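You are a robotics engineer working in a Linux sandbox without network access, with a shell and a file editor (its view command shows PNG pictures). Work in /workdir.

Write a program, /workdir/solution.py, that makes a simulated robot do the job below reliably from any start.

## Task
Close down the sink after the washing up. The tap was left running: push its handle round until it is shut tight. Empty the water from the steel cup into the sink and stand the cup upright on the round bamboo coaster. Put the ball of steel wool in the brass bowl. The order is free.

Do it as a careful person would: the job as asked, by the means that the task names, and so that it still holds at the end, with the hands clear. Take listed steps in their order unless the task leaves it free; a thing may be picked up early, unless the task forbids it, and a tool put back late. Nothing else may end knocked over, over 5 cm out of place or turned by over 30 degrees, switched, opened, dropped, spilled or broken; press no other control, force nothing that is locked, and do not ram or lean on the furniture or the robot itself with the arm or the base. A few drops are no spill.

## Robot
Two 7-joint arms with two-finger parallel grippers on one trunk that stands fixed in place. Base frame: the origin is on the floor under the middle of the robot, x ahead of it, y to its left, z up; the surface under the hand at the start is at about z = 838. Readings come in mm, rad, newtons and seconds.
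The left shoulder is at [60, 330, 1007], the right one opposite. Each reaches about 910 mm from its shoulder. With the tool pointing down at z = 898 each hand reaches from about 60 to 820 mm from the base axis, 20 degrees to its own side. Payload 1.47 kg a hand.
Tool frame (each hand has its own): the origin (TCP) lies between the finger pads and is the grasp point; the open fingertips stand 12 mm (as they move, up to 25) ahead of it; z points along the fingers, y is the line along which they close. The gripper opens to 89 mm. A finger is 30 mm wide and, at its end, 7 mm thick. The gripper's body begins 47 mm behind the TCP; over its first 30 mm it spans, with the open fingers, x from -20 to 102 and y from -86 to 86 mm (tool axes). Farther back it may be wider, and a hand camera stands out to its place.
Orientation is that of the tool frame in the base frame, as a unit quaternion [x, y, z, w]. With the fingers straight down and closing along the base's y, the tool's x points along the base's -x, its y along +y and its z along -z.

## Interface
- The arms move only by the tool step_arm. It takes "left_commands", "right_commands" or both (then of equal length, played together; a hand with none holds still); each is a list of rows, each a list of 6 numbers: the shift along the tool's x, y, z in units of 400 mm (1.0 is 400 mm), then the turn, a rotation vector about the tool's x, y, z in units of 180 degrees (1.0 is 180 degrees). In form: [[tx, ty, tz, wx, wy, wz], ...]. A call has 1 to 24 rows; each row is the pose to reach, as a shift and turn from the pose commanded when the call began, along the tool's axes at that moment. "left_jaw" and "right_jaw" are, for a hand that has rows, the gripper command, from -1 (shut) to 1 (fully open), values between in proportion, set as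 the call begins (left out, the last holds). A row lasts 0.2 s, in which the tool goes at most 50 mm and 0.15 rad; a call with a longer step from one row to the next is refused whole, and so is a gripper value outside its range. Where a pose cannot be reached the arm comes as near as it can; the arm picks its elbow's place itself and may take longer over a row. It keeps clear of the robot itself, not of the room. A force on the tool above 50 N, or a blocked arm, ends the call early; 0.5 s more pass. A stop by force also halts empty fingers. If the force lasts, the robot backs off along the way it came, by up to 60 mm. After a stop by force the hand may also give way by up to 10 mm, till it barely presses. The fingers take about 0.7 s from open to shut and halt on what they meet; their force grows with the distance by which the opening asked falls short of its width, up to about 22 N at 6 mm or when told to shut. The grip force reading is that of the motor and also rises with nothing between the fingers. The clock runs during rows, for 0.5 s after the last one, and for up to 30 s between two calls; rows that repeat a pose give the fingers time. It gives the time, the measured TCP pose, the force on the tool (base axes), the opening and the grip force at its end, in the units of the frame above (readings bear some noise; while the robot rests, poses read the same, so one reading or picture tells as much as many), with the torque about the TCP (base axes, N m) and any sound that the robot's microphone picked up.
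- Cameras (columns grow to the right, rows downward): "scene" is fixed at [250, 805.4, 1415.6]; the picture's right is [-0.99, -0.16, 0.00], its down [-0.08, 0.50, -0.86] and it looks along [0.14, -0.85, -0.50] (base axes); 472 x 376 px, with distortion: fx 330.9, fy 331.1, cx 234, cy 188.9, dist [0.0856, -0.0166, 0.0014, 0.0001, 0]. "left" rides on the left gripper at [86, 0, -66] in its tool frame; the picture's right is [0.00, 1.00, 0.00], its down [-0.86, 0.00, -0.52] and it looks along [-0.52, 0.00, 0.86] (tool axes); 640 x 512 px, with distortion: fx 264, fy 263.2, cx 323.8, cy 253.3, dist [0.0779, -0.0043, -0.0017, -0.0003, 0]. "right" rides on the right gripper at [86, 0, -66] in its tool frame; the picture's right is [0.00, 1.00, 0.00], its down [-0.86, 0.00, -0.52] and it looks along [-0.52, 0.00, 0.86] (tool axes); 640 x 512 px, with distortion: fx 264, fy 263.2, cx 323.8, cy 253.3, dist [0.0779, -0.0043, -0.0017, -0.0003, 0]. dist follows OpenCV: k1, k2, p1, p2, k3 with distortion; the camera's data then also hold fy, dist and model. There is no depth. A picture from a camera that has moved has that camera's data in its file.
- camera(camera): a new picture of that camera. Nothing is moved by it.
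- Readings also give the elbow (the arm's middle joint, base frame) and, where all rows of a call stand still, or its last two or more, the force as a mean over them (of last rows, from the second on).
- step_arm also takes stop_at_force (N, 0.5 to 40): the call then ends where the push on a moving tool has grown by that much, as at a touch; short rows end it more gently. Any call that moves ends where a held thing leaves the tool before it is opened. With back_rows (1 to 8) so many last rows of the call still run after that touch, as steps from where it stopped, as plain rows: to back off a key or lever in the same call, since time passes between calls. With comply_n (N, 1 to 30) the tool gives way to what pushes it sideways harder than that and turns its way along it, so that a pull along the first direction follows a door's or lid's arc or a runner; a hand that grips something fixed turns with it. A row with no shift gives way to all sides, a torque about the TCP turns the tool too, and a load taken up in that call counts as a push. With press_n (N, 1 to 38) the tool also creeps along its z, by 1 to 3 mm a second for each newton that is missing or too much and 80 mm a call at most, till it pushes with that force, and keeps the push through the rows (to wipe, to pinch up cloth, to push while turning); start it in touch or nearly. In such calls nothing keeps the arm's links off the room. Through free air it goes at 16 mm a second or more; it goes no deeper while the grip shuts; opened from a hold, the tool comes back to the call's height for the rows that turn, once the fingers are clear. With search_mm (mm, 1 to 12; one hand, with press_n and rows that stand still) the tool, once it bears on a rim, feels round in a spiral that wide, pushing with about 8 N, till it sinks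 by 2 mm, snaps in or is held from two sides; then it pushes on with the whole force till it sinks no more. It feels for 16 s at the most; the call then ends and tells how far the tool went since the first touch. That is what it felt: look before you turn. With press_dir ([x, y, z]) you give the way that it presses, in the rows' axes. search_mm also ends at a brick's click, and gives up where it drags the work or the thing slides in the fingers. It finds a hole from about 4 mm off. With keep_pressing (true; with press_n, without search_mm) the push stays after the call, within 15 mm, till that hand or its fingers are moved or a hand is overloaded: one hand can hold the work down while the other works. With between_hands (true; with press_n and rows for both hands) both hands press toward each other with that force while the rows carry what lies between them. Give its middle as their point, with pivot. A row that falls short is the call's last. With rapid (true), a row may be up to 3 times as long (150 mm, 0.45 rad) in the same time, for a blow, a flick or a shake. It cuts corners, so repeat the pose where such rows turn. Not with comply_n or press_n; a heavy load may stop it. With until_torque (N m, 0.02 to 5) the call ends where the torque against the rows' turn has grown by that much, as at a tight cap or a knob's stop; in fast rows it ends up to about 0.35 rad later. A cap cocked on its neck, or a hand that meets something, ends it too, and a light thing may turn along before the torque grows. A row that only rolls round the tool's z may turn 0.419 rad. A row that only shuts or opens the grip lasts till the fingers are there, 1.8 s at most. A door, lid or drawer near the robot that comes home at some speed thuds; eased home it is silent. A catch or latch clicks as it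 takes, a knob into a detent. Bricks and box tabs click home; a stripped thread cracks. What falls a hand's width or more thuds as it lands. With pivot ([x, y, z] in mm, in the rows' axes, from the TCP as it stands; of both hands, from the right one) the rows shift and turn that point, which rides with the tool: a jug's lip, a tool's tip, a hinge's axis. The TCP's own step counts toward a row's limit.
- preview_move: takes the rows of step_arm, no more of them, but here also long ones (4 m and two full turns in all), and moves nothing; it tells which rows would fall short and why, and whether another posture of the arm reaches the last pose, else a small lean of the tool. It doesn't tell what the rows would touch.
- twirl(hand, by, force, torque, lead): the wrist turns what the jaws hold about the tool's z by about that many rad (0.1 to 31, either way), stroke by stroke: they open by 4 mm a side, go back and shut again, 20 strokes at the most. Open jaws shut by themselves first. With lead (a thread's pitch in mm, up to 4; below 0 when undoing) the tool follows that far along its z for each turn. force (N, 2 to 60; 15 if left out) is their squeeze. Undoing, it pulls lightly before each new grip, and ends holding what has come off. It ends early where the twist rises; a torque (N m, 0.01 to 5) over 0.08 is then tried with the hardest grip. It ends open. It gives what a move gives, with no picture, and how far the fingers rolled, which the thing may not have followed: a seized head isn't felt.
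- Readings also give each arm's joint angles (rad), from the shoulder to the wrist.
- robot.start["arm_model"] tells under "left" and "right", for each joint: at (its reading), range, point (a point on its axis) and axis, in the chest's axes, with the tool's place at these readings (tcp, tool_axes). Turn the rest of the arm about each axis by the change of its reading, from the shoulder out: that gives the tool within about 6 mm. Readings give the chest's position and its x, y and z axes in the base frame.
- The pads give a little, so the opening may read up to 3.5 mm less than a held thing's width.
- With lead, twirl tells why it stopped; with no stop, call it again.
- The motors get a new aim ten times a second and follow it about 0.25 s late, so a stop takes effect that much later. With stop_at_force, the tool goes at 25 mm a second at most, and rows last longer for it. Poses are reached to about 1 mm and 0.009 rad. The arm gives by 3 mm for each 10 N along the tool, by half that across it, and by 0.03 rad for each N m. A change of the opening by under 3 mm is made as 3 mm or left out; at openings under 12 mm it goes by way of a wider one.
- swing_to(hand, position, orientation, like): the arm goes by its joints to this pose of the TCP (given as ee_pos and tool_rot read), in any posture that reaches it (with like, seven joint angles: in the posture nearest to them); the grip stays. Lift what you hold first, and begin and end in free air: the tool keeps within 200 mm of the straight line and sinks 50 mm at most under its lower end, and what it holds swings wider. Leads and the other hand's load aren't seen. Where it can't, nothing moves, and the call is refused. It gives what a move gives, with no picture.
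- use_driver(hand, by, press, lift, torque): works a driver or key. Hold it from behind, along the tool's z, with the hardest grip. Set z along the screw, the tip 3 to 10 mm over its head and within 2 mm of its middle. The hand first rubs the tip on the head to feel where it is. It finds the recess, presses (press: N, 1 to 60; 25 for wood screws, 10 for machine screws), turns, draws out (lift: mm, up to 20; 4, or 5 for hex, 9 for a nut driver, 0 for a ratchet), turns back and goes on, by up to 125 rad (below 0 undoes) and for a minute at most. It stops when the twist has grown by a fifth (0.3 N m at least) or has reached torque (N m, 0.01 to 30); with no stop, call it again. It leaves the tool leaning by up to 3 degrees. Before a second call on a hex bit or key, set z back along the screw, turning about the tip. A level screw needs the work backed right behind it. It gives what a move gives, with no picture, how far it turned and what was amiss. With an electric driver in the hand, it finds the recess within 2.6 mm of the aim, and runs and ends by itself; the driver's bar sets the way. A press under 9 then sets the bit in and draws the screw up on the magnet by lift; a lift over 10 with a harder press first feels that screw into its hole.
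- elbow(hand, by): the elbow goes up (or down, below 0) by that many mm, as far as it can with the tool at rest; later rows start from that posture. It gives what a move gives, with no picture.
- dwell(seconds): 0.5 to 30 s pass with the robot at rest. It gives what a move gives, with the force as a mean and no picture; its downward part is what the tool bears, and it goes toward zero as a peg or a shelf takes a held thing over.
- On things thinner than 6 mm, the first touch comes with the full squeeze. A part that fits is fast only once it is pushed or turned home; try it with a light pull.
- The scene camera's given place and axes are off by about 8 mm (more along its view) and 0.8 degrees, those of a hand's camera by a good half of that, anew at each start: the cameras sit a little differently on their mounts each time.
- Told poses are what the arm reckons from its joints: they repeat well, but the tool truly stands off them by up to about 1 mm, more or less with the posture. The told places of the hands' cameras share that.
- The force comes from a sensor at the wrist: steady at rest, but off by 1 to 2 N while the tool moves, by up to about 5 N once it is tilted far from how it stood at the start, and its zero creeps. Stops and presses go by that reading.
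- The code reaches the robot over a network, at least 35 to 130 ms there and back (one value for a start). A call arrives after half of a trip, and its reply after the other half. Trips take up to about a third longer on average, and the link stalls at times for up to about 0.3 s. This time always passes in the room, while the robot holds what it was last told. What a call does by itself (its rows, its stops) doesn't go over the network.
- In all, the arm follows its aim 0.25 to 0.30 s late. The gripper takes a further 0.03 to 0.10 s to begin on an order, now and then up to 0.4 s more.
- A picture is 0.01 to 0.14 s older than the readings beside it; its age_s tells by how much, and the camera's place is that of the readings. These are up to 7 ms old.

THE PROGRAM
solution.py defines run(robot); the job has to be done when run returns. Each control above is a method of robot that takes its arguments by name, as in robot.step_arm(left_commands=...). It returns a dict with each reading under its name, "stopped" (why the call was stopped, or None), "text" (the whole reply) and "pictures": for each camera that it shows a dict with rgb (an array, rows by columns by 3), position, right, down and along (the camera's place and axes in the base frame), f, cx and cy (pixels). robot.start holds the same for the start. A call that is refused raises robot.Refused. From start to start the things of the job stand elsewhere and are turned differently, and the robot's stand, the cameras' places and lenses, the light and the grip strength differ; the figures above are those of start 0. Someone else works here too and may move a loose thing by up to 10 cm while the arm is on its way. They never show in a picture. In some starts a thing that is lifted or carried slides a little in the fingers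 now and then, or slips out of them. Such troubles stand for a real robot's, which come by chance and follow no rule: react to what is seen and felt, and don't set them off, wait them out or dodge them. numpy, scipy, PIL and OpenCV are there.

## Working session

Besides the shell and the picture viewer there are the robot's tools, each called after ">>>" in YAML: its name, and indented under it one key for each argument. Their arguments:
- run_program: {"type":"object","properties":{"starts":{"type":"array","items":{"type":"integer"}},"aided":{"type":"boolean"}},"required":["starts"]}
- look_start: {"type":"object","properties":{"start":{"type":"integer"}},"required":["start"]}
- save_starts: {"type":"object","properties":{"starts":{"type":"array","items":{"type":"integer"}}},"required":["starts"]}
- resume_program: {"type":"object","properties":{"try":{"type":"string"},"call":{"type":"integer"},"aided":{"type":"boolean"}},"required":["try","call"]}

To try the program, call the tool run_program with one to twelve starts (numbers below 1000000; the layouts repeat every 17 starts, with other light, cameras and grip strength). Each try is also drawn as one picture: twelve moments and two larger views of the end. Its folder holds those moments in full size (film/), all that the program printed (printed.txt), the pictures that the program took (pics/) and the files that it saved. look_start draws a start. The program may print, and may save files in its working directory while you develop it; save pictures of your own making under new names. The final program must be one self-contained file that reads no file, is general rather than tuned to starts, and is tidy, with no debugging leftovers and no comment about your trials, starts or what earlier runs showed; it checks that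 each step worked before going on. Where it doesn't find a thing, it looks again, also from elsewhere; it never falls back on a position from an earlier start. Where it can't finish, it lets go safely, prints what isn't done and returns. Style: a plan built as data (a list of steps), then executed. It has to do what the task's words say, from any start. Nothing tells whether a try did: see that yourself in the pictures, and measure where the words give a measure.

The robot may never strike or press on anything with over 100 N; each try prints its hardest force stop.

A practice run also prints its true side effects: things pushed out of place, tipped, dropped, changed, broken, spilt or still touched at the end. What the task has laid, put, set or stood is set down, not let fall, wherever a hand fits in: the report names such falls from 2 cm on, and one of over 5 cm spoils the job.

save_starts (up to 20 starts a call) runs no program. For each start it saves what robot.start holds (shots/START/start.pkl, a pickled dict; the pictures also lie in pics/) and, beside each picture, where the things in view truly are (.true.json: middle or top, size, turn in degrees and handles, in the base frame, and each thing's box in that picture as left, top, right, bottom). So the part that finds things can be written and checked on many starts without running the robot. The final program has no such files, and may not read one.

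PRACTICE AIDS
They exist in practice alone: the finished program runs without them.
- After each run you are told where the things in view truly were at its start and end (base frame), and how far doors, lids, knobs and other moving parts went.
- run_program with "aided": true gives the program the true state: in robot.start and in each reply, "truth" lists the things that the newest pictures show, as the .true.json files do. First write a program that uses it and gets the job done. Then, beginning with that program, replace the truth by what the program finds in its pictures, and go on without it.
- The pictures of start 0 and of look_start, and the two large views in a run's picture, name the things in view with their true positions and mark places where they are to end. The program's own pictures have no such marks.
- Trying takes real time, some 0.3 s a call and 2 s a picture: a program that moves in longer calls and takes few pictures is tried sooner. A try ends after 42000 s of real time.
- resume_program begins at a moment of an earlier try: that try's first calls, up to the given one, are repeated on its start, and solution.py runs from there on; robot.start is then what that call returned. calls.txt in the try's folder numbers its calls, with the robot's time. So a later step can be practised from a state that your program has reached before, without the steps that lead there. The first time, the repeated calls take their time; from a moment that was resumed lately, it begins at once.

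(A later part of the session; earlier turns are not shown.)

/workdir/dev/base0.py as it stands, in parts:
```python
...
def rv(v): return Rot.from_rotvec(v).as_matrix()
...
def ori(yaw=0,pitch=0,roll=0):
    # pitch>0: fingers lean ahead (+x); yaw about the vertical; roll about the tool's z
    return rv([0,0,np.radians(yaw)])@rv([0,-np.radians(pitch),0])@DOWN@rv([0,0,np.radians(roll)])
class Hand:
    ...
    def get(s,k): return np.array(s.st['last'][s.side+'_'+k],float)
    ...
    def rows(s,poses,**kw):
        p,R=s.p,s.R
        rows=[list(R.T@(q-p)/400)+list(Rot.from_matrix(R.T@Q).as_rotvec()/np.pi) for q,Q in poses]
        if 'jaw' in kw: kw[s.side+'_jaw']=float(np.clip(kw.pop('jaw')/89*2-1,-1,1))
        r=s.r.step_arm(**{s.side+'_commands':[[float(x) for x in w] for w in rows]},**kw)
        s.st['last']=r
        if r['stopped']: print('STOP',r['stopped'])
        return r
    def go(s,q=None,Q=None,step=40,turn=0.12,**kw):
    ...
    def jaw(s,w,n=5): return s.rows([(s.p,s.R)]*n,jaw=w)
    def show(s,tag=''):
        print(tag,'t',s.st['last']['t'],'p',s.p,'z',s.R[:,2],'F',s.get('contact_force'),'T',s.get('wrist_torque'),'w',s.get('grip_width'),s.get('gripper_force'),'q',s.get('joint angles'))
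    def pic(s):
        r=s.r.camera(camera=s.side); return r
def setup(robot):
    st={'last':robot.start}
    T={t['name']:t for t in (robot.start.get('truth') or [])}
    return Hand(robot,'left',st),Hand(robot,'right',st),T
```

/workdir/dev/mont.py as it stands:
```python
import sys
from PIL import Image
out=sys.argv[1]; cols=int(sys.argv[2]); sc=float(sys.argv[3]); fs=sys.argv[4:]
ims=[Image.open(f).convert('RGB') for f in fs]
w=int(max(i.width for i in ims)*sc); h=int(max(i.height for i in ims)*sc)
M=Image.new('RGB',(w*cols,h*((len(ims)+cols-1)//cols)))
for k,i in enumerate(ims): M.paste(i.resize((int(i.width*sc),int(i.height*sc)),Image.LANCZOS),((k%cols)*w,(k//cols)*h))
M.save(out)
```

View /workdir/pics/a.png

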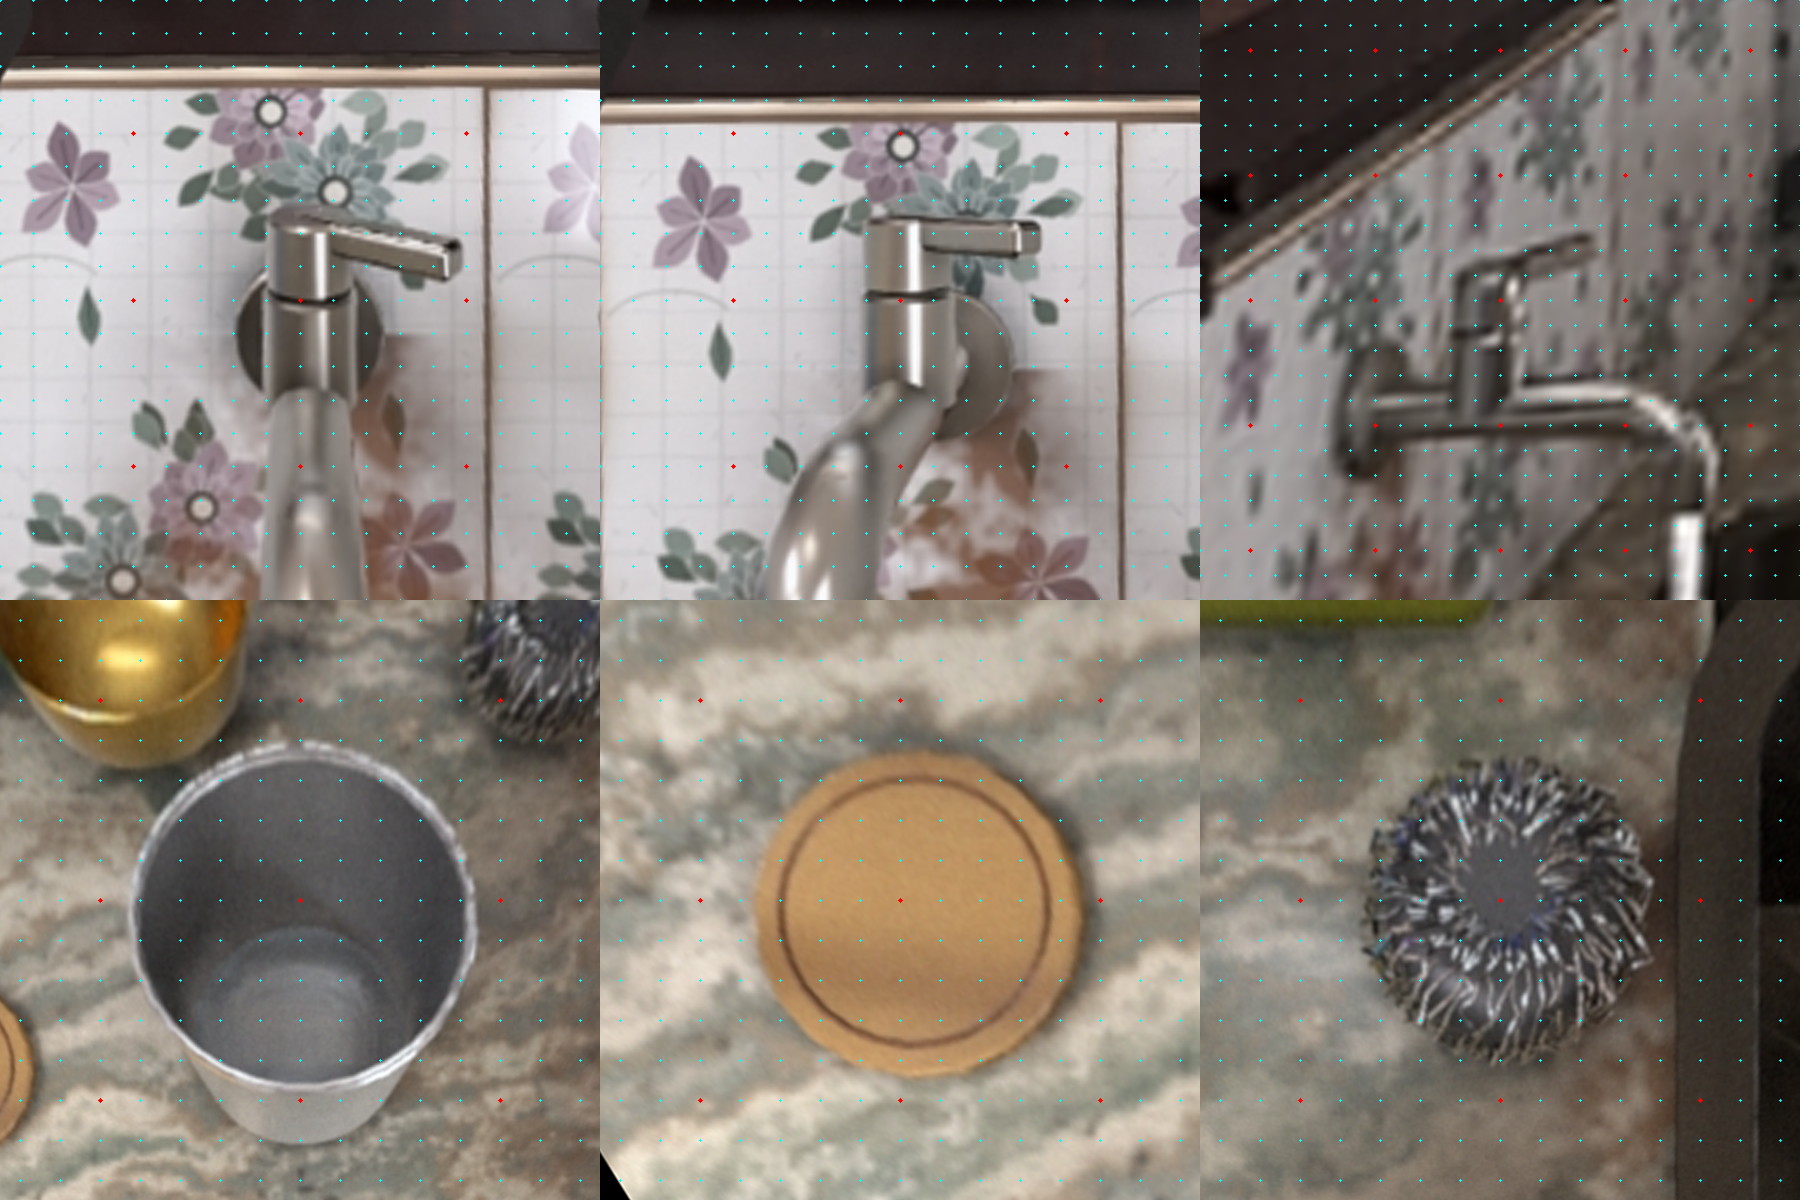

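```bash
cd /workdir; cat > dev/e2.py <<'E'
def truth(r): return {t['name']:t for t in r['truth']}
def run(robot):
    L,Rr,T=setup(robot)
    piv=np.array(T['kitchen tap']['pivot']); cup=np.array(T['steel cup']['centre']); sc=np.array(T['steel scourer']['centre'])
    sink=np.array(T['steel sink']['centre']); co=np.array(T['bamboo coaster']['centre']); bowl=np.array(T['bell metal bowl']['centre'])
    def tp(a,dz=0):
        yaw=max(20,min(a,45))
        R=ori(yaw,50)
        A=rv([0,0,np.radians(a)])
        return np.array([piv[0],piv[1],1037+dz])+A@np.array([-38,-11,0]),R
    Rr.go([piv[0]-250,piv[1]-80,1150],ori(20,20),jaw=0); Rr.show()
    p,R=tp(75); Rr.go(p-R[:,2]*80,R); Rr.show(); Rr.pic(); robot.camera(camera='scene')
    Rr.go(p,R,stop_at_force=8); Rr.show(); Rr.pic(); robot.camera(camera='scene')
    for a in list(range(65,-25,-5)):
        p,R=tp(a); r=Rr.rows([(p,R)]*3); Rr.show(str(a)); print('   now',truth(r).get('kitchen tap',{}).get('now'), [l for l in r['text'].split('\n') if 'sound' in l or 'hear' in l])
        if np.linalg.norm(Rr.get('contact_force'))>30 or r['stopped']: break
    Rr.pic(); robot.camera(camera='scene')
    p,R=tp(15); Rr.go(p,R); Rr.go(p-R[:,2]*100,R); Rr.pic()
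    Rr.go([300,sink[1]-300,1200],ori(0,0))
    # scourer
    R=ori(10,0)
    L.go([sc[0],sc[1],1050],R); L.go([sc[0],sc[1],866],R,stop_at_force=8) if 0 else L.go([sc[0],sc[1],868],R); L.show('sc'); L.pic()
    for w in (70,62,54,0):
        L.jaw(w); L.show('jaw%d'%w)
    L.pic()
    L.go([sc[0],sc[1],940],R); L.show(); L.pic()
    L.go([bowl[0],bowl[1],940],R); L.pic()
    L.go([bowl[0],bowl[1],865],R,stop_at_force=3); L.show('in bowl'); L.pic(); robot.camera(camera='scene')
    L.jaw(L.get('grip_width')+12); L.show()
    L.go([bowl[0],bowl[1],1020],R); L.pic()
    # cup
    R=ori(50,0); y=R[:,1]
    g=cup-y*41; 
    L.go([g[0],g[1],1020],R,jaw=40); L.pic()
    L.go([g[0],g[1],918],R,stop_at_force=5); L.show('cup'); L.pic()
    L.jaw(0,6); L.show('shut'); L.pic()
    L.go([g[0],g[1],990],R,step=15); L.show('lift'); r=L.pic(); print(truth(r)['steel cup'])
    lipT=np.array([0,84,-25.])
    def pp(lip,a):
        Q=R@rv([np.radians(a),0,0]); return np.array(lip)-Q@lipT,Q
    print('z at 100',pp([0,0,0],100)[1][:,2])
    lip=np.array([sink[0]+10,sink[1]+30,1010.])
    L.go(*pp(lip,0),step=25); L.show('over')
    for a in range(10,111,10):
        r=L.go(*pp(lip,a),turn=0.06); L.show('tilt%d'%a)
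        if r['stopped']: break
        if a in (50,70,90,110):
            r=L.pic(); robot.camera(camera='scene'); print(truth(r)['steel cup'])
    robot.dwell(seconds=2); L.pic()
    for a in range(100,-1,-20): L.go(*pp(lip,a))
    L.show('back'); r=L.pic(); print(truth(r)['steel cup'])
    g=co-y*41
    L.go([g[0],g[1],1000],R,step=25); L.pic()
    L.go([g[0],g[1],945],R,step=25); L.pic()
    L.go([g[0],g[1],915],R,stop_at_force=3); L.show('down'); L.pic()
    L.jaw(30); L.go([g[0],g[1],1050],R); L.pic(); robot.camera(camera='scene')
E
cat dev/base0.py dev/e2.py > solution.py
```

```text
(no output)
```

>>> run_program:
  starts: [0]
  aided: true

```text
start 0: the program ran to its end; ended at 104 s after 92 calls; force stops 0; side effects: bell bowl was pushed out of place; scourer is still touched; bell bowl was dropped, not set down; picture: runs/003_start0/film.png
truly, at the start (base frame, mm): kitchen tap middle [695.0, -212.0, 1033.0], turned to 55.0 degrees (shut 0.0, open 90.0); steel cup middle [398.0, 192.0, 891.0], turned -139.0 degrees; steel sink middle [510.0, -205.0, 755.0], turned -90.0 degrees; bamboo coaster middle [389.0, 350.0, 841.0], turned -94.0 degrees; steel scourer middle [562.0, 90.0, 855.0], turned 81.0 degrees; bell metal bowl middle [551.0, 258.0, 861.0], turned -132.0 degrees; kitchen light switch middle [91.0, -694.0, 1262.0], turned to 22.0 degrees (shut 0.0, open 22.0); kitchen left window bolt middle [721.0, 82.0, 1128.0], slid to 32.0 (shut 0.0, open 32.0)
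truly, at the end (base frame, mm): kitchen tap middle [692.0, -205.0, 1033.0], turned to 0.0 degrees (shut 0.0, open 90.0); steel cup middle [397.0, 190.0, 891.0], turned -138.0 degrees; steel sink middle [510.0, -205.0, 755.0], turned -90.0 degrees; bamboo coaster middle [389.0, 351.0, 841.0], turned -94.0 degrees; steel scourer middle [422.0, 325.0, 1037.0], turned 124.0 degrees; bell metal bowl middle [446.0, 290.0, 861.0], turned 64.0 degrees; white mug middle [577.0, 421.0, 887.0], turned 80.0 degrees; white mug middle [570.0, 541.0, 887.0], turned 90.0 degrees; white mug middle [674.0, 408.0, 887.0], turned -50.0 degrees; wooden spatula middle [651.0, 540.0, 954.0], turned 91.0 degrees; sponge middle [688.0, 155.0, 938.0]; white mug middle [666.0, 514.0, 887.0], turned 40.0 degrees; dish drainer middle [622.0, 548.0, 877.0], turned -90.0 degrees; dish soap dispenser middle [688.0, 155.0, 882.0], turned -90.0 degrees; kitchen left window bolt middle [721.0, 82.0, 1128.0], slid to 32.0 (shut 0.0, open 32.0); tea strainer middle [662.0, 651.0, 850.0], turned -90.0 degrees
truly, parts that move: kitchen tap turns from 0 (shut) to 90 (open) degrees: 55 at the start, -0 to 55.1 on the way, 0 at the end; kitchen light switch turns from 0 (shut) to 22 (open) degrees: 22 at the start, 22 to 22 on the way, 22 at the end; kitchen left window bolt slides from 0 (shut) to 32 (open) mm: 32 at the start, 32 to 32 on the way, 32 at the end; kitchen right window bolt slides from 0 (shut) to 32 (open) mm: 32 at the start, 32 to 32 on the way, 32 at the end; yard light switch turns from 0 (shut) to 22 (open) degrees: 0 at the start, 0 to 0 on the way, 0 at the end; exhaust fan switch turns from 0 (shut) to 22 (open) degrees: 0 at the start, 0 to 0 on the way, 0 at the end; wash shed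 light switch turns from 0 (shut) to 22 (open) degrees: 22 at the start, 22 to 22 on the way, 22 at the end
02] w 43.6 17.8 q [ 0.86  0.71 -0.05  1.04 -0.04  0.87 -1.42]
tilt40 t 70.9 p [ 580.9 -226.7 1045.1] z [ 0.49 -0.41 -0.76] F [-0.3  0.2  0.2] T [ 0.   -0.01  0.  ] w 43.6 18.2 q [ 0.9   0.55 -0.08  1.37 -0.1   0.53 -1.36]
tilt50 t 72.2 p [ 576.2 -221.9 1057.9] z [ 0.59 -0.49 -0.64] F [-0.1  0.1  0.2] T [0.01 0.01 0.01] w 43.6 17.5 q [ 0.96  0.47 -0.16  1.57 -0.19  0.25 -1.26]
{'name': 'steel cup', 'centre': [397.0, 190.0, 891.0], 'size': [88.0, 84.0, 105.0], 'yaw': -138.0, 'tilt': 0, 'foot_top_z': [838.0, 943.0]}
tilt60 t 73.5 p [ 568.8 -216.1 1070.3] z [ 0.66 -0.56 -0.5 ] F [-0.2 -0.2 -0.1] T [ 0.03 -0.01  0.05] w 43.9 18.0 q [ 1.1   0.44 -0.36  1.72 -0.29 -0.04 -1.11]
tilt70 t 74.9 p [ 560.4 -208.4 1080.1] z [ 0.72 -0.6  -0.34] F [0.  0.1 0.3] T [0.02 0.04 0.01] w 43.9 18.2 q [ 1.41  0.5  -0.73  1.85 -0.23 -0.33 -1.04]
{'name': 'steel cup', 'centre': [397.0, 190.0, 891.0], 'size': [88.0, 84.0, 105.0], 'yaw': -138.0, 'tilt': 0, 'foot_top_z': [838.0, 943.0]}
tilt80 t 76.3 p [ 549.9 -200.7 1089. ] z [ 0.75 -0.64 -0.18] F [-0.1 -0.3  0.2] T [0.03 0.03 0.05] w 43.9 17.8 q [ 1.54  0.59 -0.89  1.93 -0.06 -0.59 -1.07]
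tilt90 t 77.6 p [ 538.5 -190.6 1093.6] z [ 0.77 -0.64  0.  ] F [-0.1  0.2  0.4] T [0.04 0.07 0.  ] w 43.6 17.8 q [ 1.6   0.72 -0.94  1.98  0.13 -0.83 -1.1 ]
{'name': 'steel cup', 'centre': [397.0, 190.0, 891.0], 'size': [88.0, 84.0, 105.0], 'yaw': -138.0, 'tilt': 0, 'foot_top_z': [838.0, 943.0]}
tilt100 t 79.0 p [ 528.3 -181.6 1097.3] z [ 0.75 -0.63  0.17] F [0.  0.  0.5] T [0.06 0.09 0.03] w 43.6 18.1 q [ 1.59  0.82 -0.93  1.97  0.26 -1.04 -1.09]
tilt110 t 80.2 p [ 516.3 -171.9 1097.7] z [ 0.72 -0.6   0.35] F [-0.1  0.1  0.4] T [0.05 0.08 0.02] w 43.9 18.2 q [ 1.55  0.95 -0.9   1.93  0.41 -1.24 -1.09]
{'name': 'steel cup', 'centre': [397.0, 190.0, 891.0], 'size': [88.0, 84.0, 105.0], 'yaw': -138.0, 'tilt': 0, 'foot_top_z': [838.0, 943.0]}
back t 90.3 p [ 585.6 -229.3 1014.4] z [ 0.26 -0.22 -0.94] F [-0.2 -0.1  0.2] T [ 0.01 -0.03  0.02] w 43.6 17.6 q [ 0.81  1.07  0.13  0.37 -0.16  1.36 -1.42]
{'name': 'steel cup', 'centre': [397.0, 190.0, 891.0], 'size': [88.0, 84.0, 105.0], 'yaw': -138.0, 'tilt': 0, 'foot_top_z': [838.0, 943.0]}
STOP stopped in row 1 (left hand): the force on the tool changed by as much as was asked; the commanded pose now lies on the row's line, as far along as the tool got
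down t 100.3 p [421.1 324.  916.3] z [ 0.    0.01 -1.  ] F [-0.6 -0.3  1. ] T [-0.03 -0.08  0.  ] w 42.8 20.0 q [ 0.26 -0.31 -0.23  2.5  -0.09  0.94 -2.18]
```

```bash
cd /workdir; head -60 runs/003_start0/printed.txt | cut -c1-190
```

```text
 t 2.4 p [ 449.8 -285.1 1150.3] z [ 0.32  0.12 -0.94] F [0.4 0.  0.1] T [0.01 0.04 0.  ] w 0.0 17.7 q [-0.47 -0.59  0.36  2.11  0.37  1.28  2.61]
 t 5.1 p [ 656.5 -287.3 1089.4] z [ 0.54  0.54 -0.64] F [-0.1 -0.1 -0.1] T [ 0.04 -0.03 -0.01] w 0.0 17.5 q [-0.32  0.03  0.22  1.93  0.95  0.8   1.7 ]
 t 9.1 p [ 701.2 -245.1 1037.5] z [ 0.54  0.54 -0.64] F [ 0.4 -1.   1.8] T [0.02 0.03 0.02] w 0.0 18.1 q [-0.24  0.21  0.27  1.85  0.97  0.63  1.68]
65 t 10.5 p [ 694.7 -244.6 1036.5] z [ 0.54  0.55 -0.64] F [ 3.  -1.   1.1] T [0.02 0.03 0.01] w 0.0 17.3 q [-0.24  0.2   0.27  1.87  0.99  0.64  1.67]
   now 50.2 []
60 t 11.8 p [ 690.9 -243.9 1036.1] z [ 0.54  0.54 -0.64] F [ 5.5 -2.  -0.1] T [0.06 0.02 0.07] w 0.0 18.0 q [-0.24  0.18  0.27  1.9   1.    0.63  1.65]
   now 46.4 []
55 t 13.0 p [ 688.6 -244.  1036. ] z [ 0.55  0.54 -0.64] F [ 7.3 -2.6 -1.6] T [ 0.04 -0.04 -0.07] w 0.0 17.4 q [-0.24  0.17  0.27  1.91  1.01  0.61  1.66]
   now 44.1 []
50 t 14.2 p [ 685.1 -243.8 1036.7] z [ 0.55  0.53 -0.64] F [10.3 -4.7 -1.9] T [-0.01 -0.05 -0.21] w 0.0 17.8 q [-0.24  0.16  0.27  1.93  1.01  0.62  1.66]
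   now 37.4 []
45 t 15.5 p [ 680.2 -241.4 1037.1] z [ 0.54  0.54 -0.65] F [ 9.3 -6.2 -2. ] T [-0.02 -0.04 -0.19] w 0.0 17.8 q [-0.24  0.14  0.27  1.94  1.01  0.63  1.66]
   now 26.2 []
40 t 16.7 p [ 677.4 -239.6 1037.1] z [ 0.58  0.5  -0.64] F [ 6.4 -8.6 -2.1] T [-0.02 -0.04 -0.12] w 0.0 18.0 q [-0.21  0.12  0.28  1.98  1.02  0.53  1.72]
   now 21.3 []
35 t 17.9 p [ 674.4 -237.5 1037.3] z [ 0.63  0.44 -0.64] F [ 4.1 -9.7 -1.2] T [-0.01 -0.01 -0.08] w 0.0 18.0 q [-0.19  0.09  0.29  2.03  1.04  0.42  1.78]
   now 17.0 []
30 t 19.2 p [ 671.6 -235.1 1037.2] z [ 0.67  0.38 -0.64] F [ -0.3 -12.   -0.2] T [ 0.   -0.1  -0.08] w 0.0 17.5 q [-0.16  0.07  0.31  2.07  1.02  0.32  1.88]
   now 10.9 []
25 t 20.4 p [ 669.1 -231.5 1037.6] z [ 0.69  0.32 -0.65] F [ -3.7 -13.9   0.4] T [ 0.02 -0.03 -0.03] w 0.0 17.7 q [-0.12  0.06  0.31  2.11  0.92  0.22  2.06]
   now 4.7 []
20 t 21.7 p [ 667.3 -228.9 1037.2] z [ 0.72  0.27 -0.64] F [ -6.3 -14.4   1.5] T [ 0.03 -0.03 -0.02] w 0.0 17.7 q [-0.09  0.05  0.31  2.14  0.86  0.13  2.19]
   now -0.0 []
15 t 22.9 p [ 667.1 -228.7 1037.4] z [ 0.72  0.25 -0.64] F [ -2.8 -16.4   1.6] T [ 0.02  0.01 -0.08] w 0.0 17.8 q [-0.08  0.05  0.3   2.15  0.79  0.11  2.27]
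   now -0.0 []
10 t 24.3 p [ 667.  -228.6 1037.4] z [ 0.72  0.25 -0.64] F [  1.1 -22.1   1.5] T [ 0.02  0.02 -0.17] w 0.0 18.1 q [-0.07  0.05  0.3   2.15  0.77  0.1   2.29]
   now -0.0 []
5 t 25.6 p [ 666.8 -228.5 1037.1] z [ 0.73  0.25 -0.64] F [ 10.2 -29.3   1.1] T [-0.03  0.01 -0.41] w 0.0 17.1 q [-0.07  0.05  0.3   2.15  0.83  0.09  2.25]
   now -0.0 []
sc t 36.0 p [560.7  90.2 867.4] z [-0.  0. -1.] F [-0.2  0.   0.1] T [-0.01 -0.02  0.  ] w 88.7 0.1 q [ 0.58  0.39 -0.14  1.83  0.07  0.93 -2.56]
jaw70 t 37.9 p [561.   90.4 867.9] z [ 0.  0. -1.] F [0.1 0.  0.8] T [-0.01 -0.01  0.  ] w 70.4 0.2 q [ 0.58  0.39 -0.14  1.83  0.07  0.93 -2.56]
STOP stopped in row 5 (left hand): the held thing left the tool; the commanded pose is now the measured one
jaw62 t 39.8 p [560.7  90.3 867.2] z [-0.    0.01 -1.  ] F [-0.2 -0.1  0. ] T [ 0.02 -0.02  0.01] w 64.1 7.2 q [ 0.58  0.39 -0.14  1.83  0.06  0.93 -2.56]
jaw54 t 41.8 p [561.1  90.1 868.4] z [ 0.    0.01 -1.  ] F [-0.5  0.   2.8] T [0.06 0.   0.01] w 56.0 5.4 q [ 0.58  0.39 -0.14  1.83  0.06  0.93 -2.56]
jaw0 t 43.7 p [561.5  89.9 870. ] z [ 0.    0.01 -1.  ] F [ 0.8 -0.6  5.3] T [0.02 0.04 0.01] w 44.5 18.5 q [ 0.58  0.39 -0.14  1.82  0.06  0.93 -2.55]
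 t 45.1 p [561.2  90.8 937. ] z [-0.01 -0.   -1.  ] F [ 0.1 -0.2  0.1] T [0.02 0.01 0.01] w 44.5 18.3 q [ 0.56  0.31 -0.13  1.73  0.05  1.1  -2.56]
STOP stopped in row 2 (left hand): the force on the tool changed by as much as was asked; the commanded pose now lies on the row's line, as far along as the tool got
in bowl t 50.4 p [552.3 258.2 879.5] z [ 0.01 -0.   -1.  ] F [0.5 0.3 0.5] T [ 0.   -0.01  0.01] w 44.5 18.3 q [ 0.35  0.2  -0.21  2.07  0.05  0.87 -2.86]
 t 52.4 p [552.2 258.5 878.8] z [ 0.01 -0.   -1.  ] F [-0.2  0.  -1.1] T [0.   0.01 0.01] w 56.9 0.1 q [ 0.35  0.2  -0.21  2.07  0.05  0.87 -2.86]
STOP stopped in row 2 (left hand): the force on the tool changed by as much as was asked; the commanded pose now lies on the row's line, as far along as the tool got
cup t 59.0 p [431.1 164.3 974.6] z [ 0.   -0.01 -1.  ] F [ 0.2 -0.3  0. ] T [0.05 0.03 0.  ] w 44.8 12.0 q [ 0.43 -0.22 -0.01  2.25  0.    1.1  -1.85]
shut t 60.9 p [430.5 165.4 975.6] z [ 0.  0. -1.] F [-0.2 -0.1  0. ] T [ 0.01 -0.03  0.  ] w 43.9 18.0 q [ 0.43 -0.22 -0.01  2.25 -0.    1.11 -1.85]
lift t 61.8 p [428.7 165.6 989.6] z [ 0.  0. -1.] F [-0.2 -0.2  0.2] T [ 0.03 -0.04  0.01] w 43.9 18.2 q [ 0.43 -0.23 -0.01  2.22 -0.    1.15 -1.85]
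{'name': 'steel cup', 'centre': [397.0, 190.0, 891.0], 'size': [88.0, 84.0, 105.0], 'yaw': -138.0, 'tilt': 0, 'foot_top_z': [838.0, 943.0]}
z at 100 [ 0.75 -0.63  0.17]
over t 65.6 p [ 551.6 -146.7  985.4] z [-0.   -0.01 -1.  ] F [0.1 0.  0.1] T [0.   0.01 0.02] w 43.6 17.8 q [ 0.74  1.05  0.12  0.37 -0.1   1.71 -1.48]
tilt10 t 66.5 p [ 551.8 -148.3  986. ] z [ 0.   -0.01 -1.  ] F [-0.1  0.   0.1] T [ 0.   -0.02  0.01] w 43.6 18.5 q [ 0.74  1.05  0.12  0.38 -0.1   1.71 -1.48]
tilt20 t 68.4 p [ 585.2 -229.8 1014.4] z [ 0.26 -0.22 -0.94] F [-0.3  0.1 -0.1] T [-0.02 -0.04  0.01] w 43.6 18.0 q [ 0.83  1.04 -0.01  0.43 -0.04  1.32 -1.44]
tilt30 t 69.7 p [ 587.1 -231.  1031.2] z [ 0.38 -0.32 -0.87] F [-0.2  0.   0. ] T [ 0.   -0.02  0.02] w 43.6 17.8 q [ 0.86  0.71 -0.05  1.04 -0.04  0.87 -1.42]
tilt40 t 70.9 p [ 580.9 -226.7 1045.1] z [ 0.49 -0.41 -0.76] F [-0.3  0.2  0.2] T [ 0.   -0.01  0.  ] w 43.6 18.2 q [ 0.9   0.55 -0.08  1.37 -0.1   0.53 -1.36]
tilt50 t 72.2 p [ 576.2 -221.9 1057.9] z [ 0.59 -0.49 -0.64] F [-0.1  0.1  0.2] T [0.01 0.01 0.01] w 43.6 17.5 q [ 0.96  0.47 -0.16  1.57 -0.19  0.25 -1.26]
{'name': 'steel cup', 'centre': [397.0, 190.0, 891.0], 'size': [88.0, 84.0, 105.0], 'yaw': -138.0, 'tilt': 0, 'foot_top_z': [838.0, 943.0]}
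tilt60 t 73.5 p [ 568.8 -216.1 1070.3] z [ 0.66 -0.56 -0.5 ] F [-0.2 -0.2 -0.1] T [ 0.03 -0.01  0.05] w 43.9 18.0 q [ 1.1   0.44 -0.36  1.72 -0.29 -0.04 -1.11]
tilt70 t 74.9 p [ 560.4 -208.4 1080.1] z [ 0.72 -0.6  -0.34] F [0.  0.1 0.3] T [0.02 0.04 0.01] w 43.9 18.2 q [ 1.41  0.5  -0.73  1.85 -0.23 -0.33 -1.04]
{'name': 'steel cup', 'centre': [397.0, 190.0, 891.0], 'size': [88.0, 84.0, 105.0], 'yaw': -138.0, 'tilt': 0, 'foot_top_z': [838.0, 943.0]}
tilt80 t 76.3 p [ 549.9 -200.7 1089. ] z [ 0.75 -0.64 -0.18] F [-0.1 -0.3  0.2] T [0.03 0.03 0.05] w 43.9 17.8 q [ 1.54  0.59 -0.89  1.93 -0.06 -0.59 -1.07]
tilt90 t 77.6 p [ 538.5 -190.6 1093.6] z [ 0.77 -0.64  0.  ] F [-0.1  0.2  0.4] T [0.04 0.07 0.  ] w 43.6 17.8 q [ 1.6   0.72 -0.94  1.98  0.13 -0.83 -1.1 ]
{'name': 'steel cup', 'centre': [397.0, 190.0, 891.0], 'size': [88.0, 84.0, 105.0], 'yaw': -138.0, 'tilt': 0, 'foot_top_z': [838.0, 943.0]}
tilt100 t 79.0 p [ 528.3 -181.6 1097.3] z [ 0.75 -0.63  0.17] F [0.  0.  0.5] T [0.06 0.09 0.03] w 43.6 18.1 q [ 1.59  0.82 -0.93  1.97  0.26 -1.04 -1.09]
tilt110 t 80.2 p [ 516.3 -171.9 1097.7] z [ 0.72 -0.6   0.35] F [-0.1  0.1  0.4] T [0.05 0.08 0.02] w 43.9 18.2 q [ 1.55  0.95 -0.9   1.93  0.41 -1.24 -1.09]
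```

View /workdir/runs/003_start0/film.png

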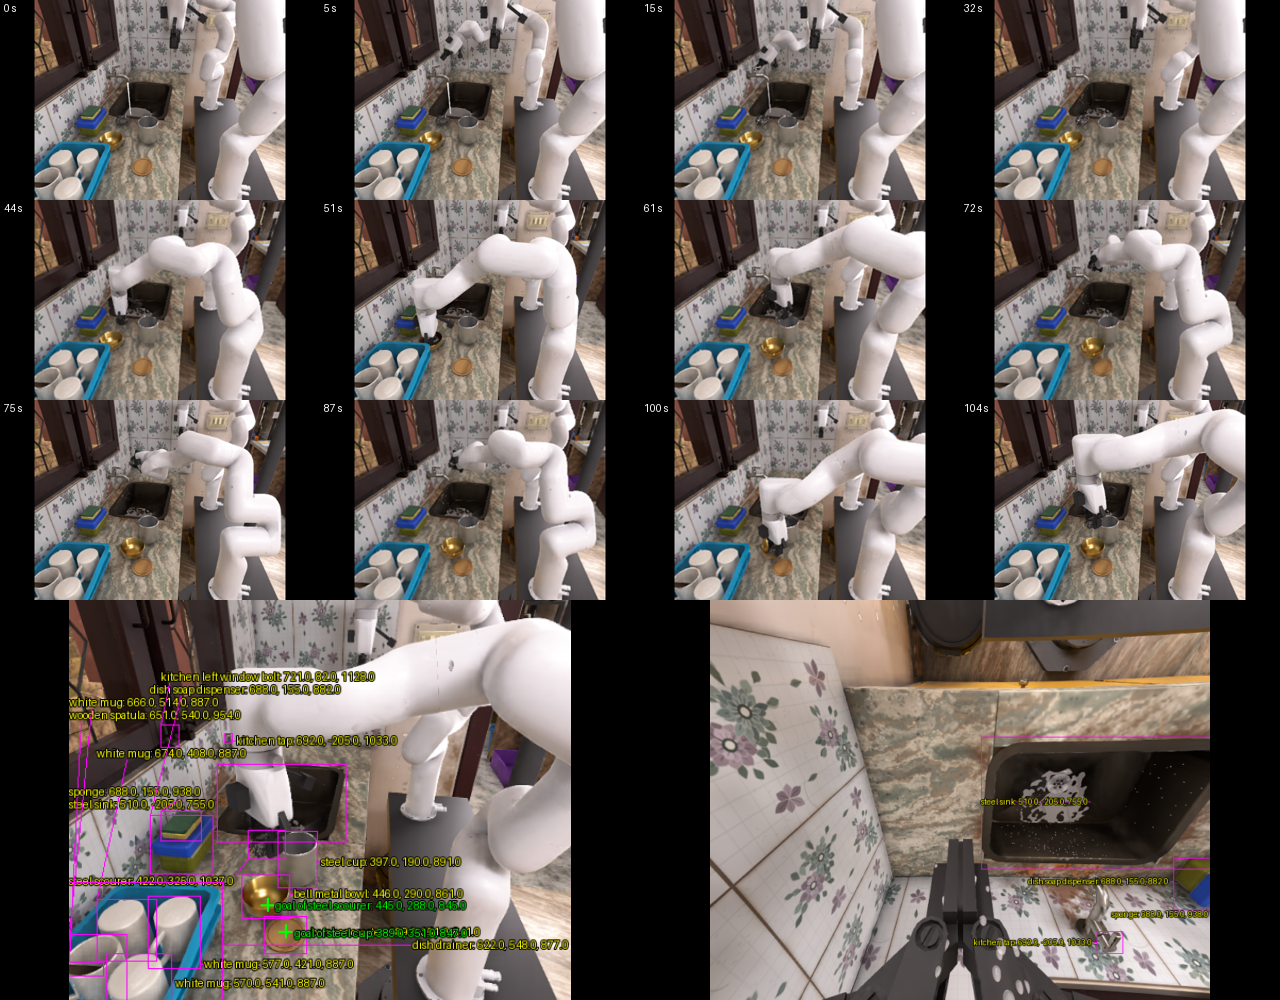

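```bash
cd /workdir; ls runs/003_start0/pics/*.png | tr '\n' ' '; python3 dev/mont.py pics/a.png 4 0.75 $(ls runs/003_start0/pics/*.png | grep -v 000_ | head -16)
```

```text
runs/003_start0/pics/000_left.png runs/003_start0/pics/000_right.png runs/003_start0/pics/000_scene.png runs/003_start0/pics/004_right.png runs/003_start0/pics/005_scene.png runs/003_start0/pics/007_right.png runs/003_start0/pics/008_scene.png runs/003_start0/pics/024_right.png runs/003_start0/pics/025_scene.png runs/003_start0/pics/028_right.png runs/003_start0/pics/033_left.png runs/003_start0/pics/040_left.png runs/003_start0/pics/042_left.png runs/003_start0/pics/044_left.png runs/003_start0/pics/047_left.png runs/003_start0/pics/048_scene.png runs/003_start0/pics/051_left.png runs/003_start0/pics/054_left.png runs/003_start0/pics/056_left.png runs/003_start0/pics/059_left.png runs/003_start0/pics/061_left.png runs/003_start0/pics/070_left.png runs/003_start0/pics/071_scene.png runs/003_start0/pics/074_left.png runs/003_start0/pics/075_scene.png runs/003_start0/pics/078_left.png runs/003_start0/pics/079_scene.png runs/003_start0/pics/082_left.png runs/003_start0/pics/083_scene.png runs/003_start0/pics/085_left.png runs/003_start0/pics/093_left.png runs/003_start0/pics/097_left.png runs/003_start0/pics/099_left.png runs/003_start0/pics/101_left.png runs/003_start0/pics/105_left.png runs/003_start0/pics/106_scene.png 
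```

View /workdir/pics/a.png

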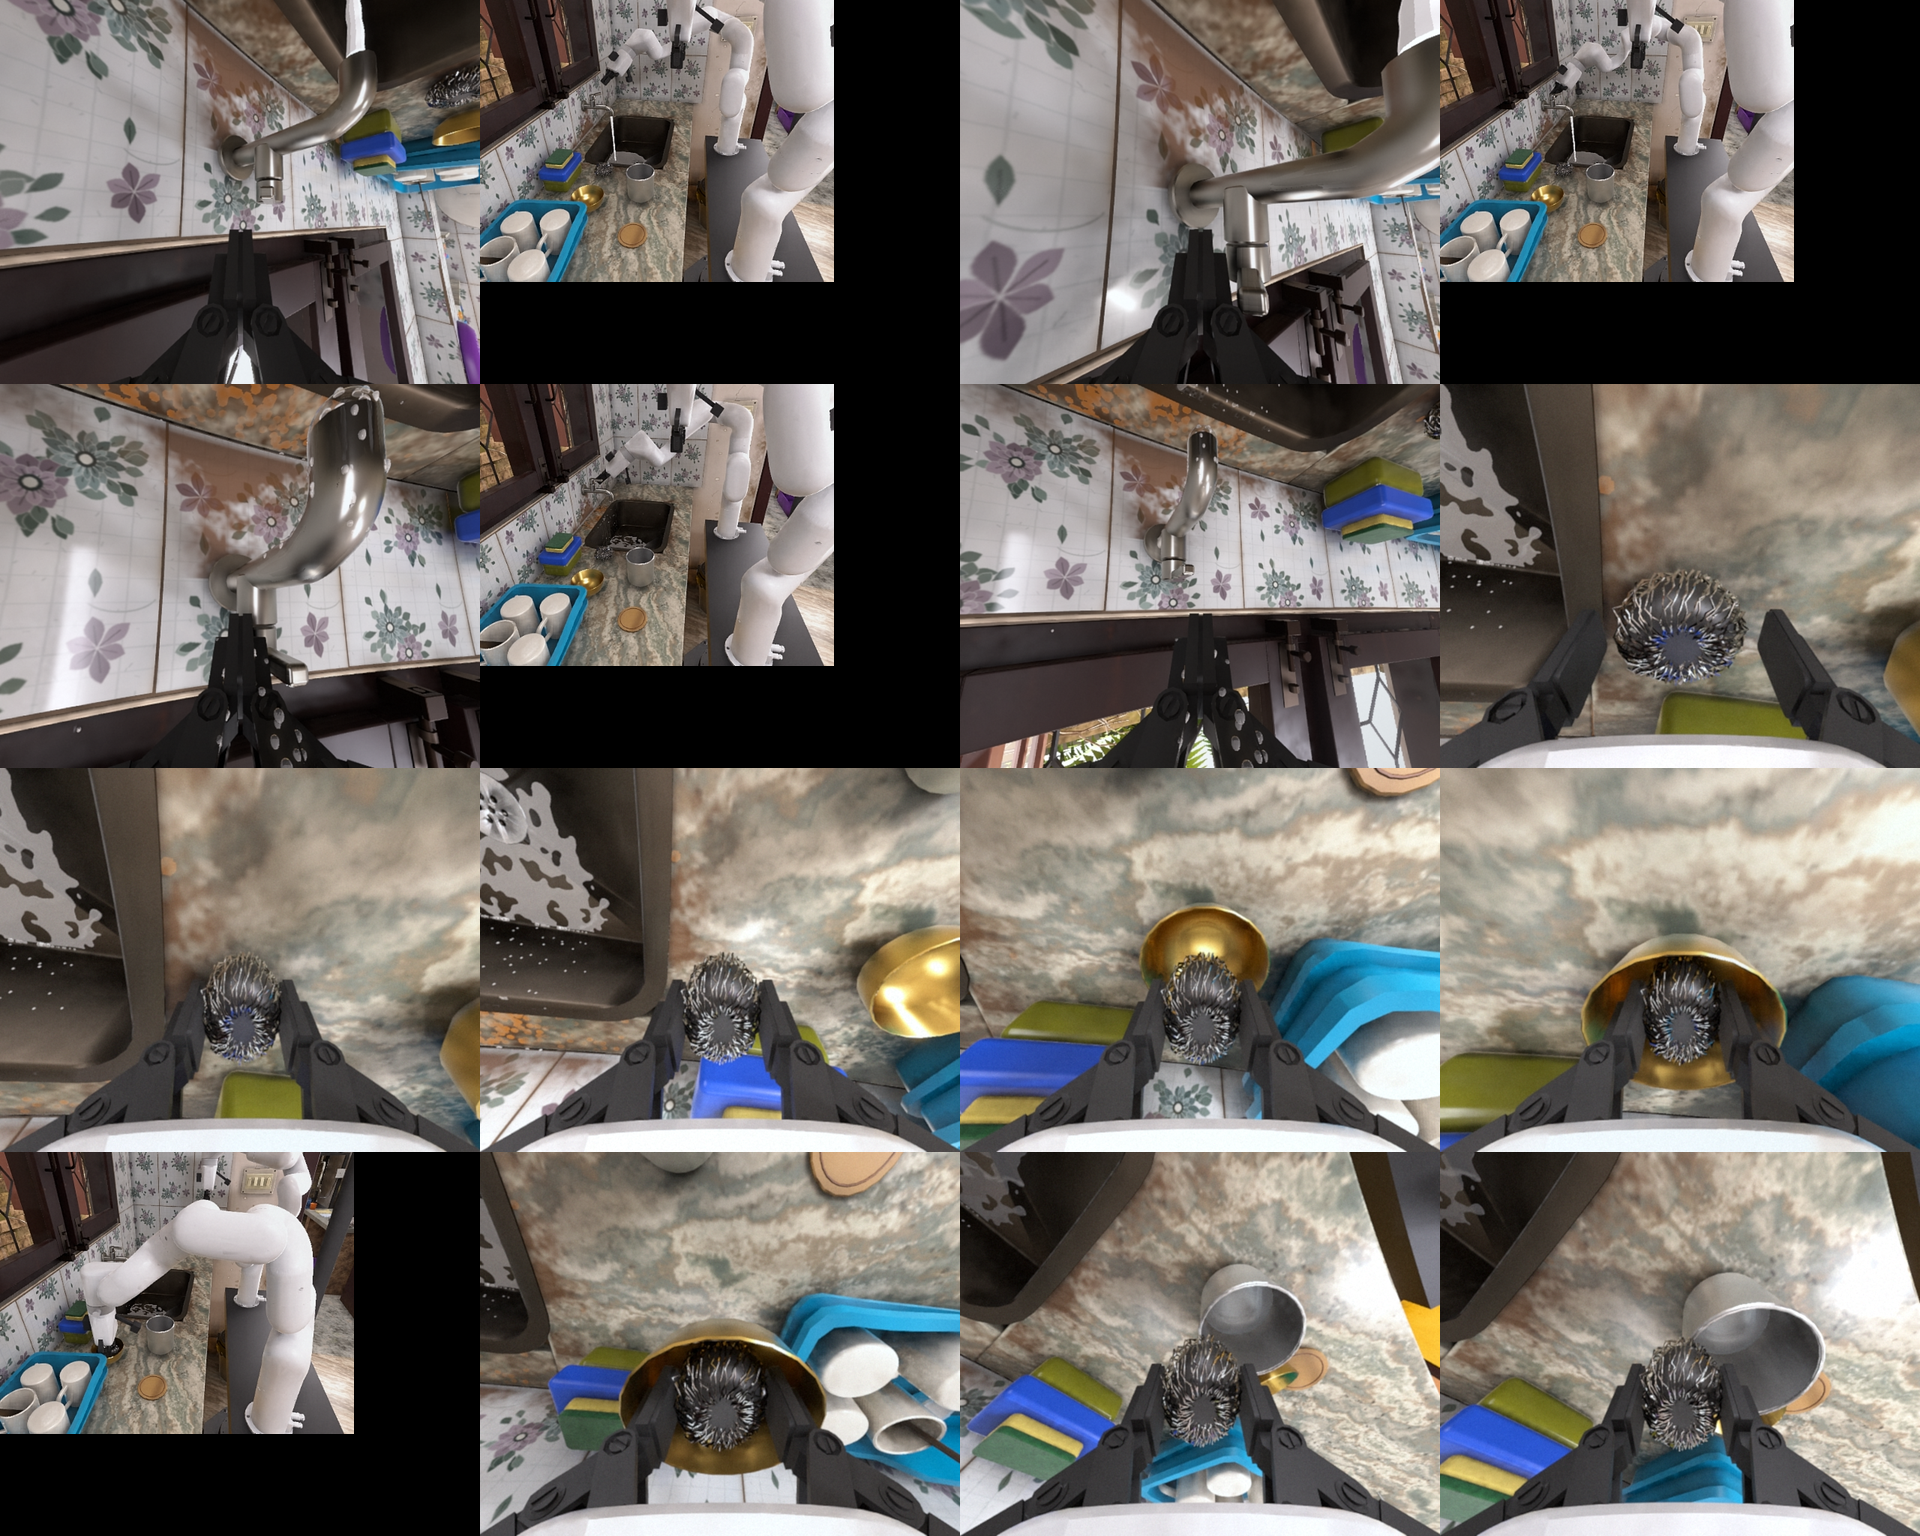

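```bash
cd /workdir; cat > dev/e3.py <<'E'
def truth(r): return {t['name']:t for t in r['truth']}
def run(robot):
    L,Rr,T=setup(robot)
    piv=np.array(T['kitchen tap']['pivot']); cup=np.array(T['steel cup']['centre']); sc=np.array(T['steel scourer']['centre'])
    sink=np.array(T['steel sink']['centre']); co=np.array(T['bamboo coaster']['centre']); bowl=np.array(T['bell metal bowl']['centre'])
    def tp(a,dz=0):
        R=ori(max(a,0)*0.6,65,-180)
        A=rv([0,0,np.radians(a)])
        return np.array([piv[0],piv[1],1040+dz])+A@np.array([-28,-13,0])-R[:,2]*20,R
    Rr.go([piv[0]-300,piv[1]-80,1180],ori(90,0),jaw=0); Rr.show()
    Rr.go([piv[0]-250,piv[1]-80,1150],ori(0,30,-170)); Rr.show()
    Rr.go([piv[0]-150,piv[1]-60,1080],ori(10,80,-180)); Rr.show(); Rr.pic()
    p,R=tp(80); Rr.go(p-R[:,2]*70,R); Rr.show(); Rr.pic(); robot.camera(camera='scene')
    Rr.go(p,R,stop_at_force=8); Rr.show(); Rr.pic(); robot.camera(camera='scene')
    for a in list(range(70,-35,-5)):
        p,R=tp(a); r=Rr.rows([(p,R)]*3); Rr.show(str(a)); print('   now',truth(r).get('kitchen tap',{}).get('now'))
        if a in (30,10): Rr.pic()
        if np.linalg.norm(Rr.get('contact_force'))>30 or r['stopped']: break
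    Rr.pic(); robot.camera(camera='scene')
    p,R=tp(15); Rr.go(p,R); Rr.go(p-R[:,2]*100,R); Rr.pic()
    Rr.go([350,sink[1]-280,1200],ori(180,0))
    # bowl probe
    R=ori(10,0)
    for w in (44,52,60,64,68,72):
        L.go([bowl[0],bowl[1],925],R,jaw=w); L.jaw(w); L.go([bowl[0],bowl[1],860],R,stop_at_force=1.5,step=4); L.show('probe %d'%w); r=L.pic() if w==68 else None
    L.go([bowl[0],bowl[1],1000],R)
    for w in (0,45,66,89):
        L.go([co[0],co[1],890],R,jaw=w); L.jaw(w); L.go([co[0],co[1],845],R,stop_at_force=1.5,step=4); L.show('coaster %d'%w)
    L.go([co[0],co[1],1000],R); r=L.pic(); print(truth(r)['bell metal bowl'])
    # scourer
    for z in (868,874,878):
        sc=np.array(truth(r)['steel scourer']['centre'])
        L.go([sc[0],sc[1],960],R,jaw=89); L.go([sc[0],sc[1],z],R); L.show('sc'); 
        L.jaw(52); L.show('grip'); L.go([sc[0],sc[1],z+15],R); r=L.pic(); print(truth(r)['steel scourer'])
        for w in (58,61.5,65,68.5,72):
            r=L.jaw(w); L.show('jaw%d'%w); print(truth(r)['steel scourer']['foot_top_z'])
    L.go([sc[0],sc[1],1020],R)
    # cup
    R=ori(50,0); y=R[:,1]
    g=cup-y*41; 
    L.go([g[0],g[1],1020],R,jaw=36); L.pic()
    L.go([g[0],g[1],928],R,stop_at_force=5); L.show('cup'); L.pic()
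    L.jaw(0,6); L.show('shut'); L.pic()
    L.go([g[0],g[1],990],R,step=15); L.show('lift'); r=L.pic(); print(truth(r)['steel cup'])
    lipT=np.array([0,84,-15.])
    def pp(lip,a):
        Q=R@rv([np.radians(a),0,0]); return np.array(lip)-Q@lipT,Q
    lip=np.array([sink[0]+10,sink[1]+30,1010.])
    L.go(*pp(lip+[-50,50,-10],20),step=25,turn=0.06); L.show('over')
    for a in range(30,111,10):
        r=L.go(*pp(lip,a),turn=0.05,step=20); r=robot.dwell(seconds=0.5); L.st['last']=r; L.show('tilt%d'%a)
        if r['stopped']: break
        if a in (50,70,90,110):
            r=L.pic(); robot.camera(camera='scene'); print(truth(r)['steel cup'])
    robot.dwell(seconds=2); L.pic()
    for a in range(100,19,-20): L.go(*pp(lip,a))
    g=co-y*41
    L.go([g[0],g[1],1000],R,step=25);L.show('back'); r=L.pic(); print(truth(r)['steel cup'])
    L.go([g[0],g[1],950],R,step=25); L.pic()
    L.go([g[0],g[1],915],R,stop_at_force=2,step=3); L.show('down'); L.pic()
    L.jaw(30); L.go([g[0],g[1],1050],R); L.pic(); robot.camera(camera='scene')
E
cat dev/base0.py dev/e3.py > solution.py
```

```text
(no output)
```

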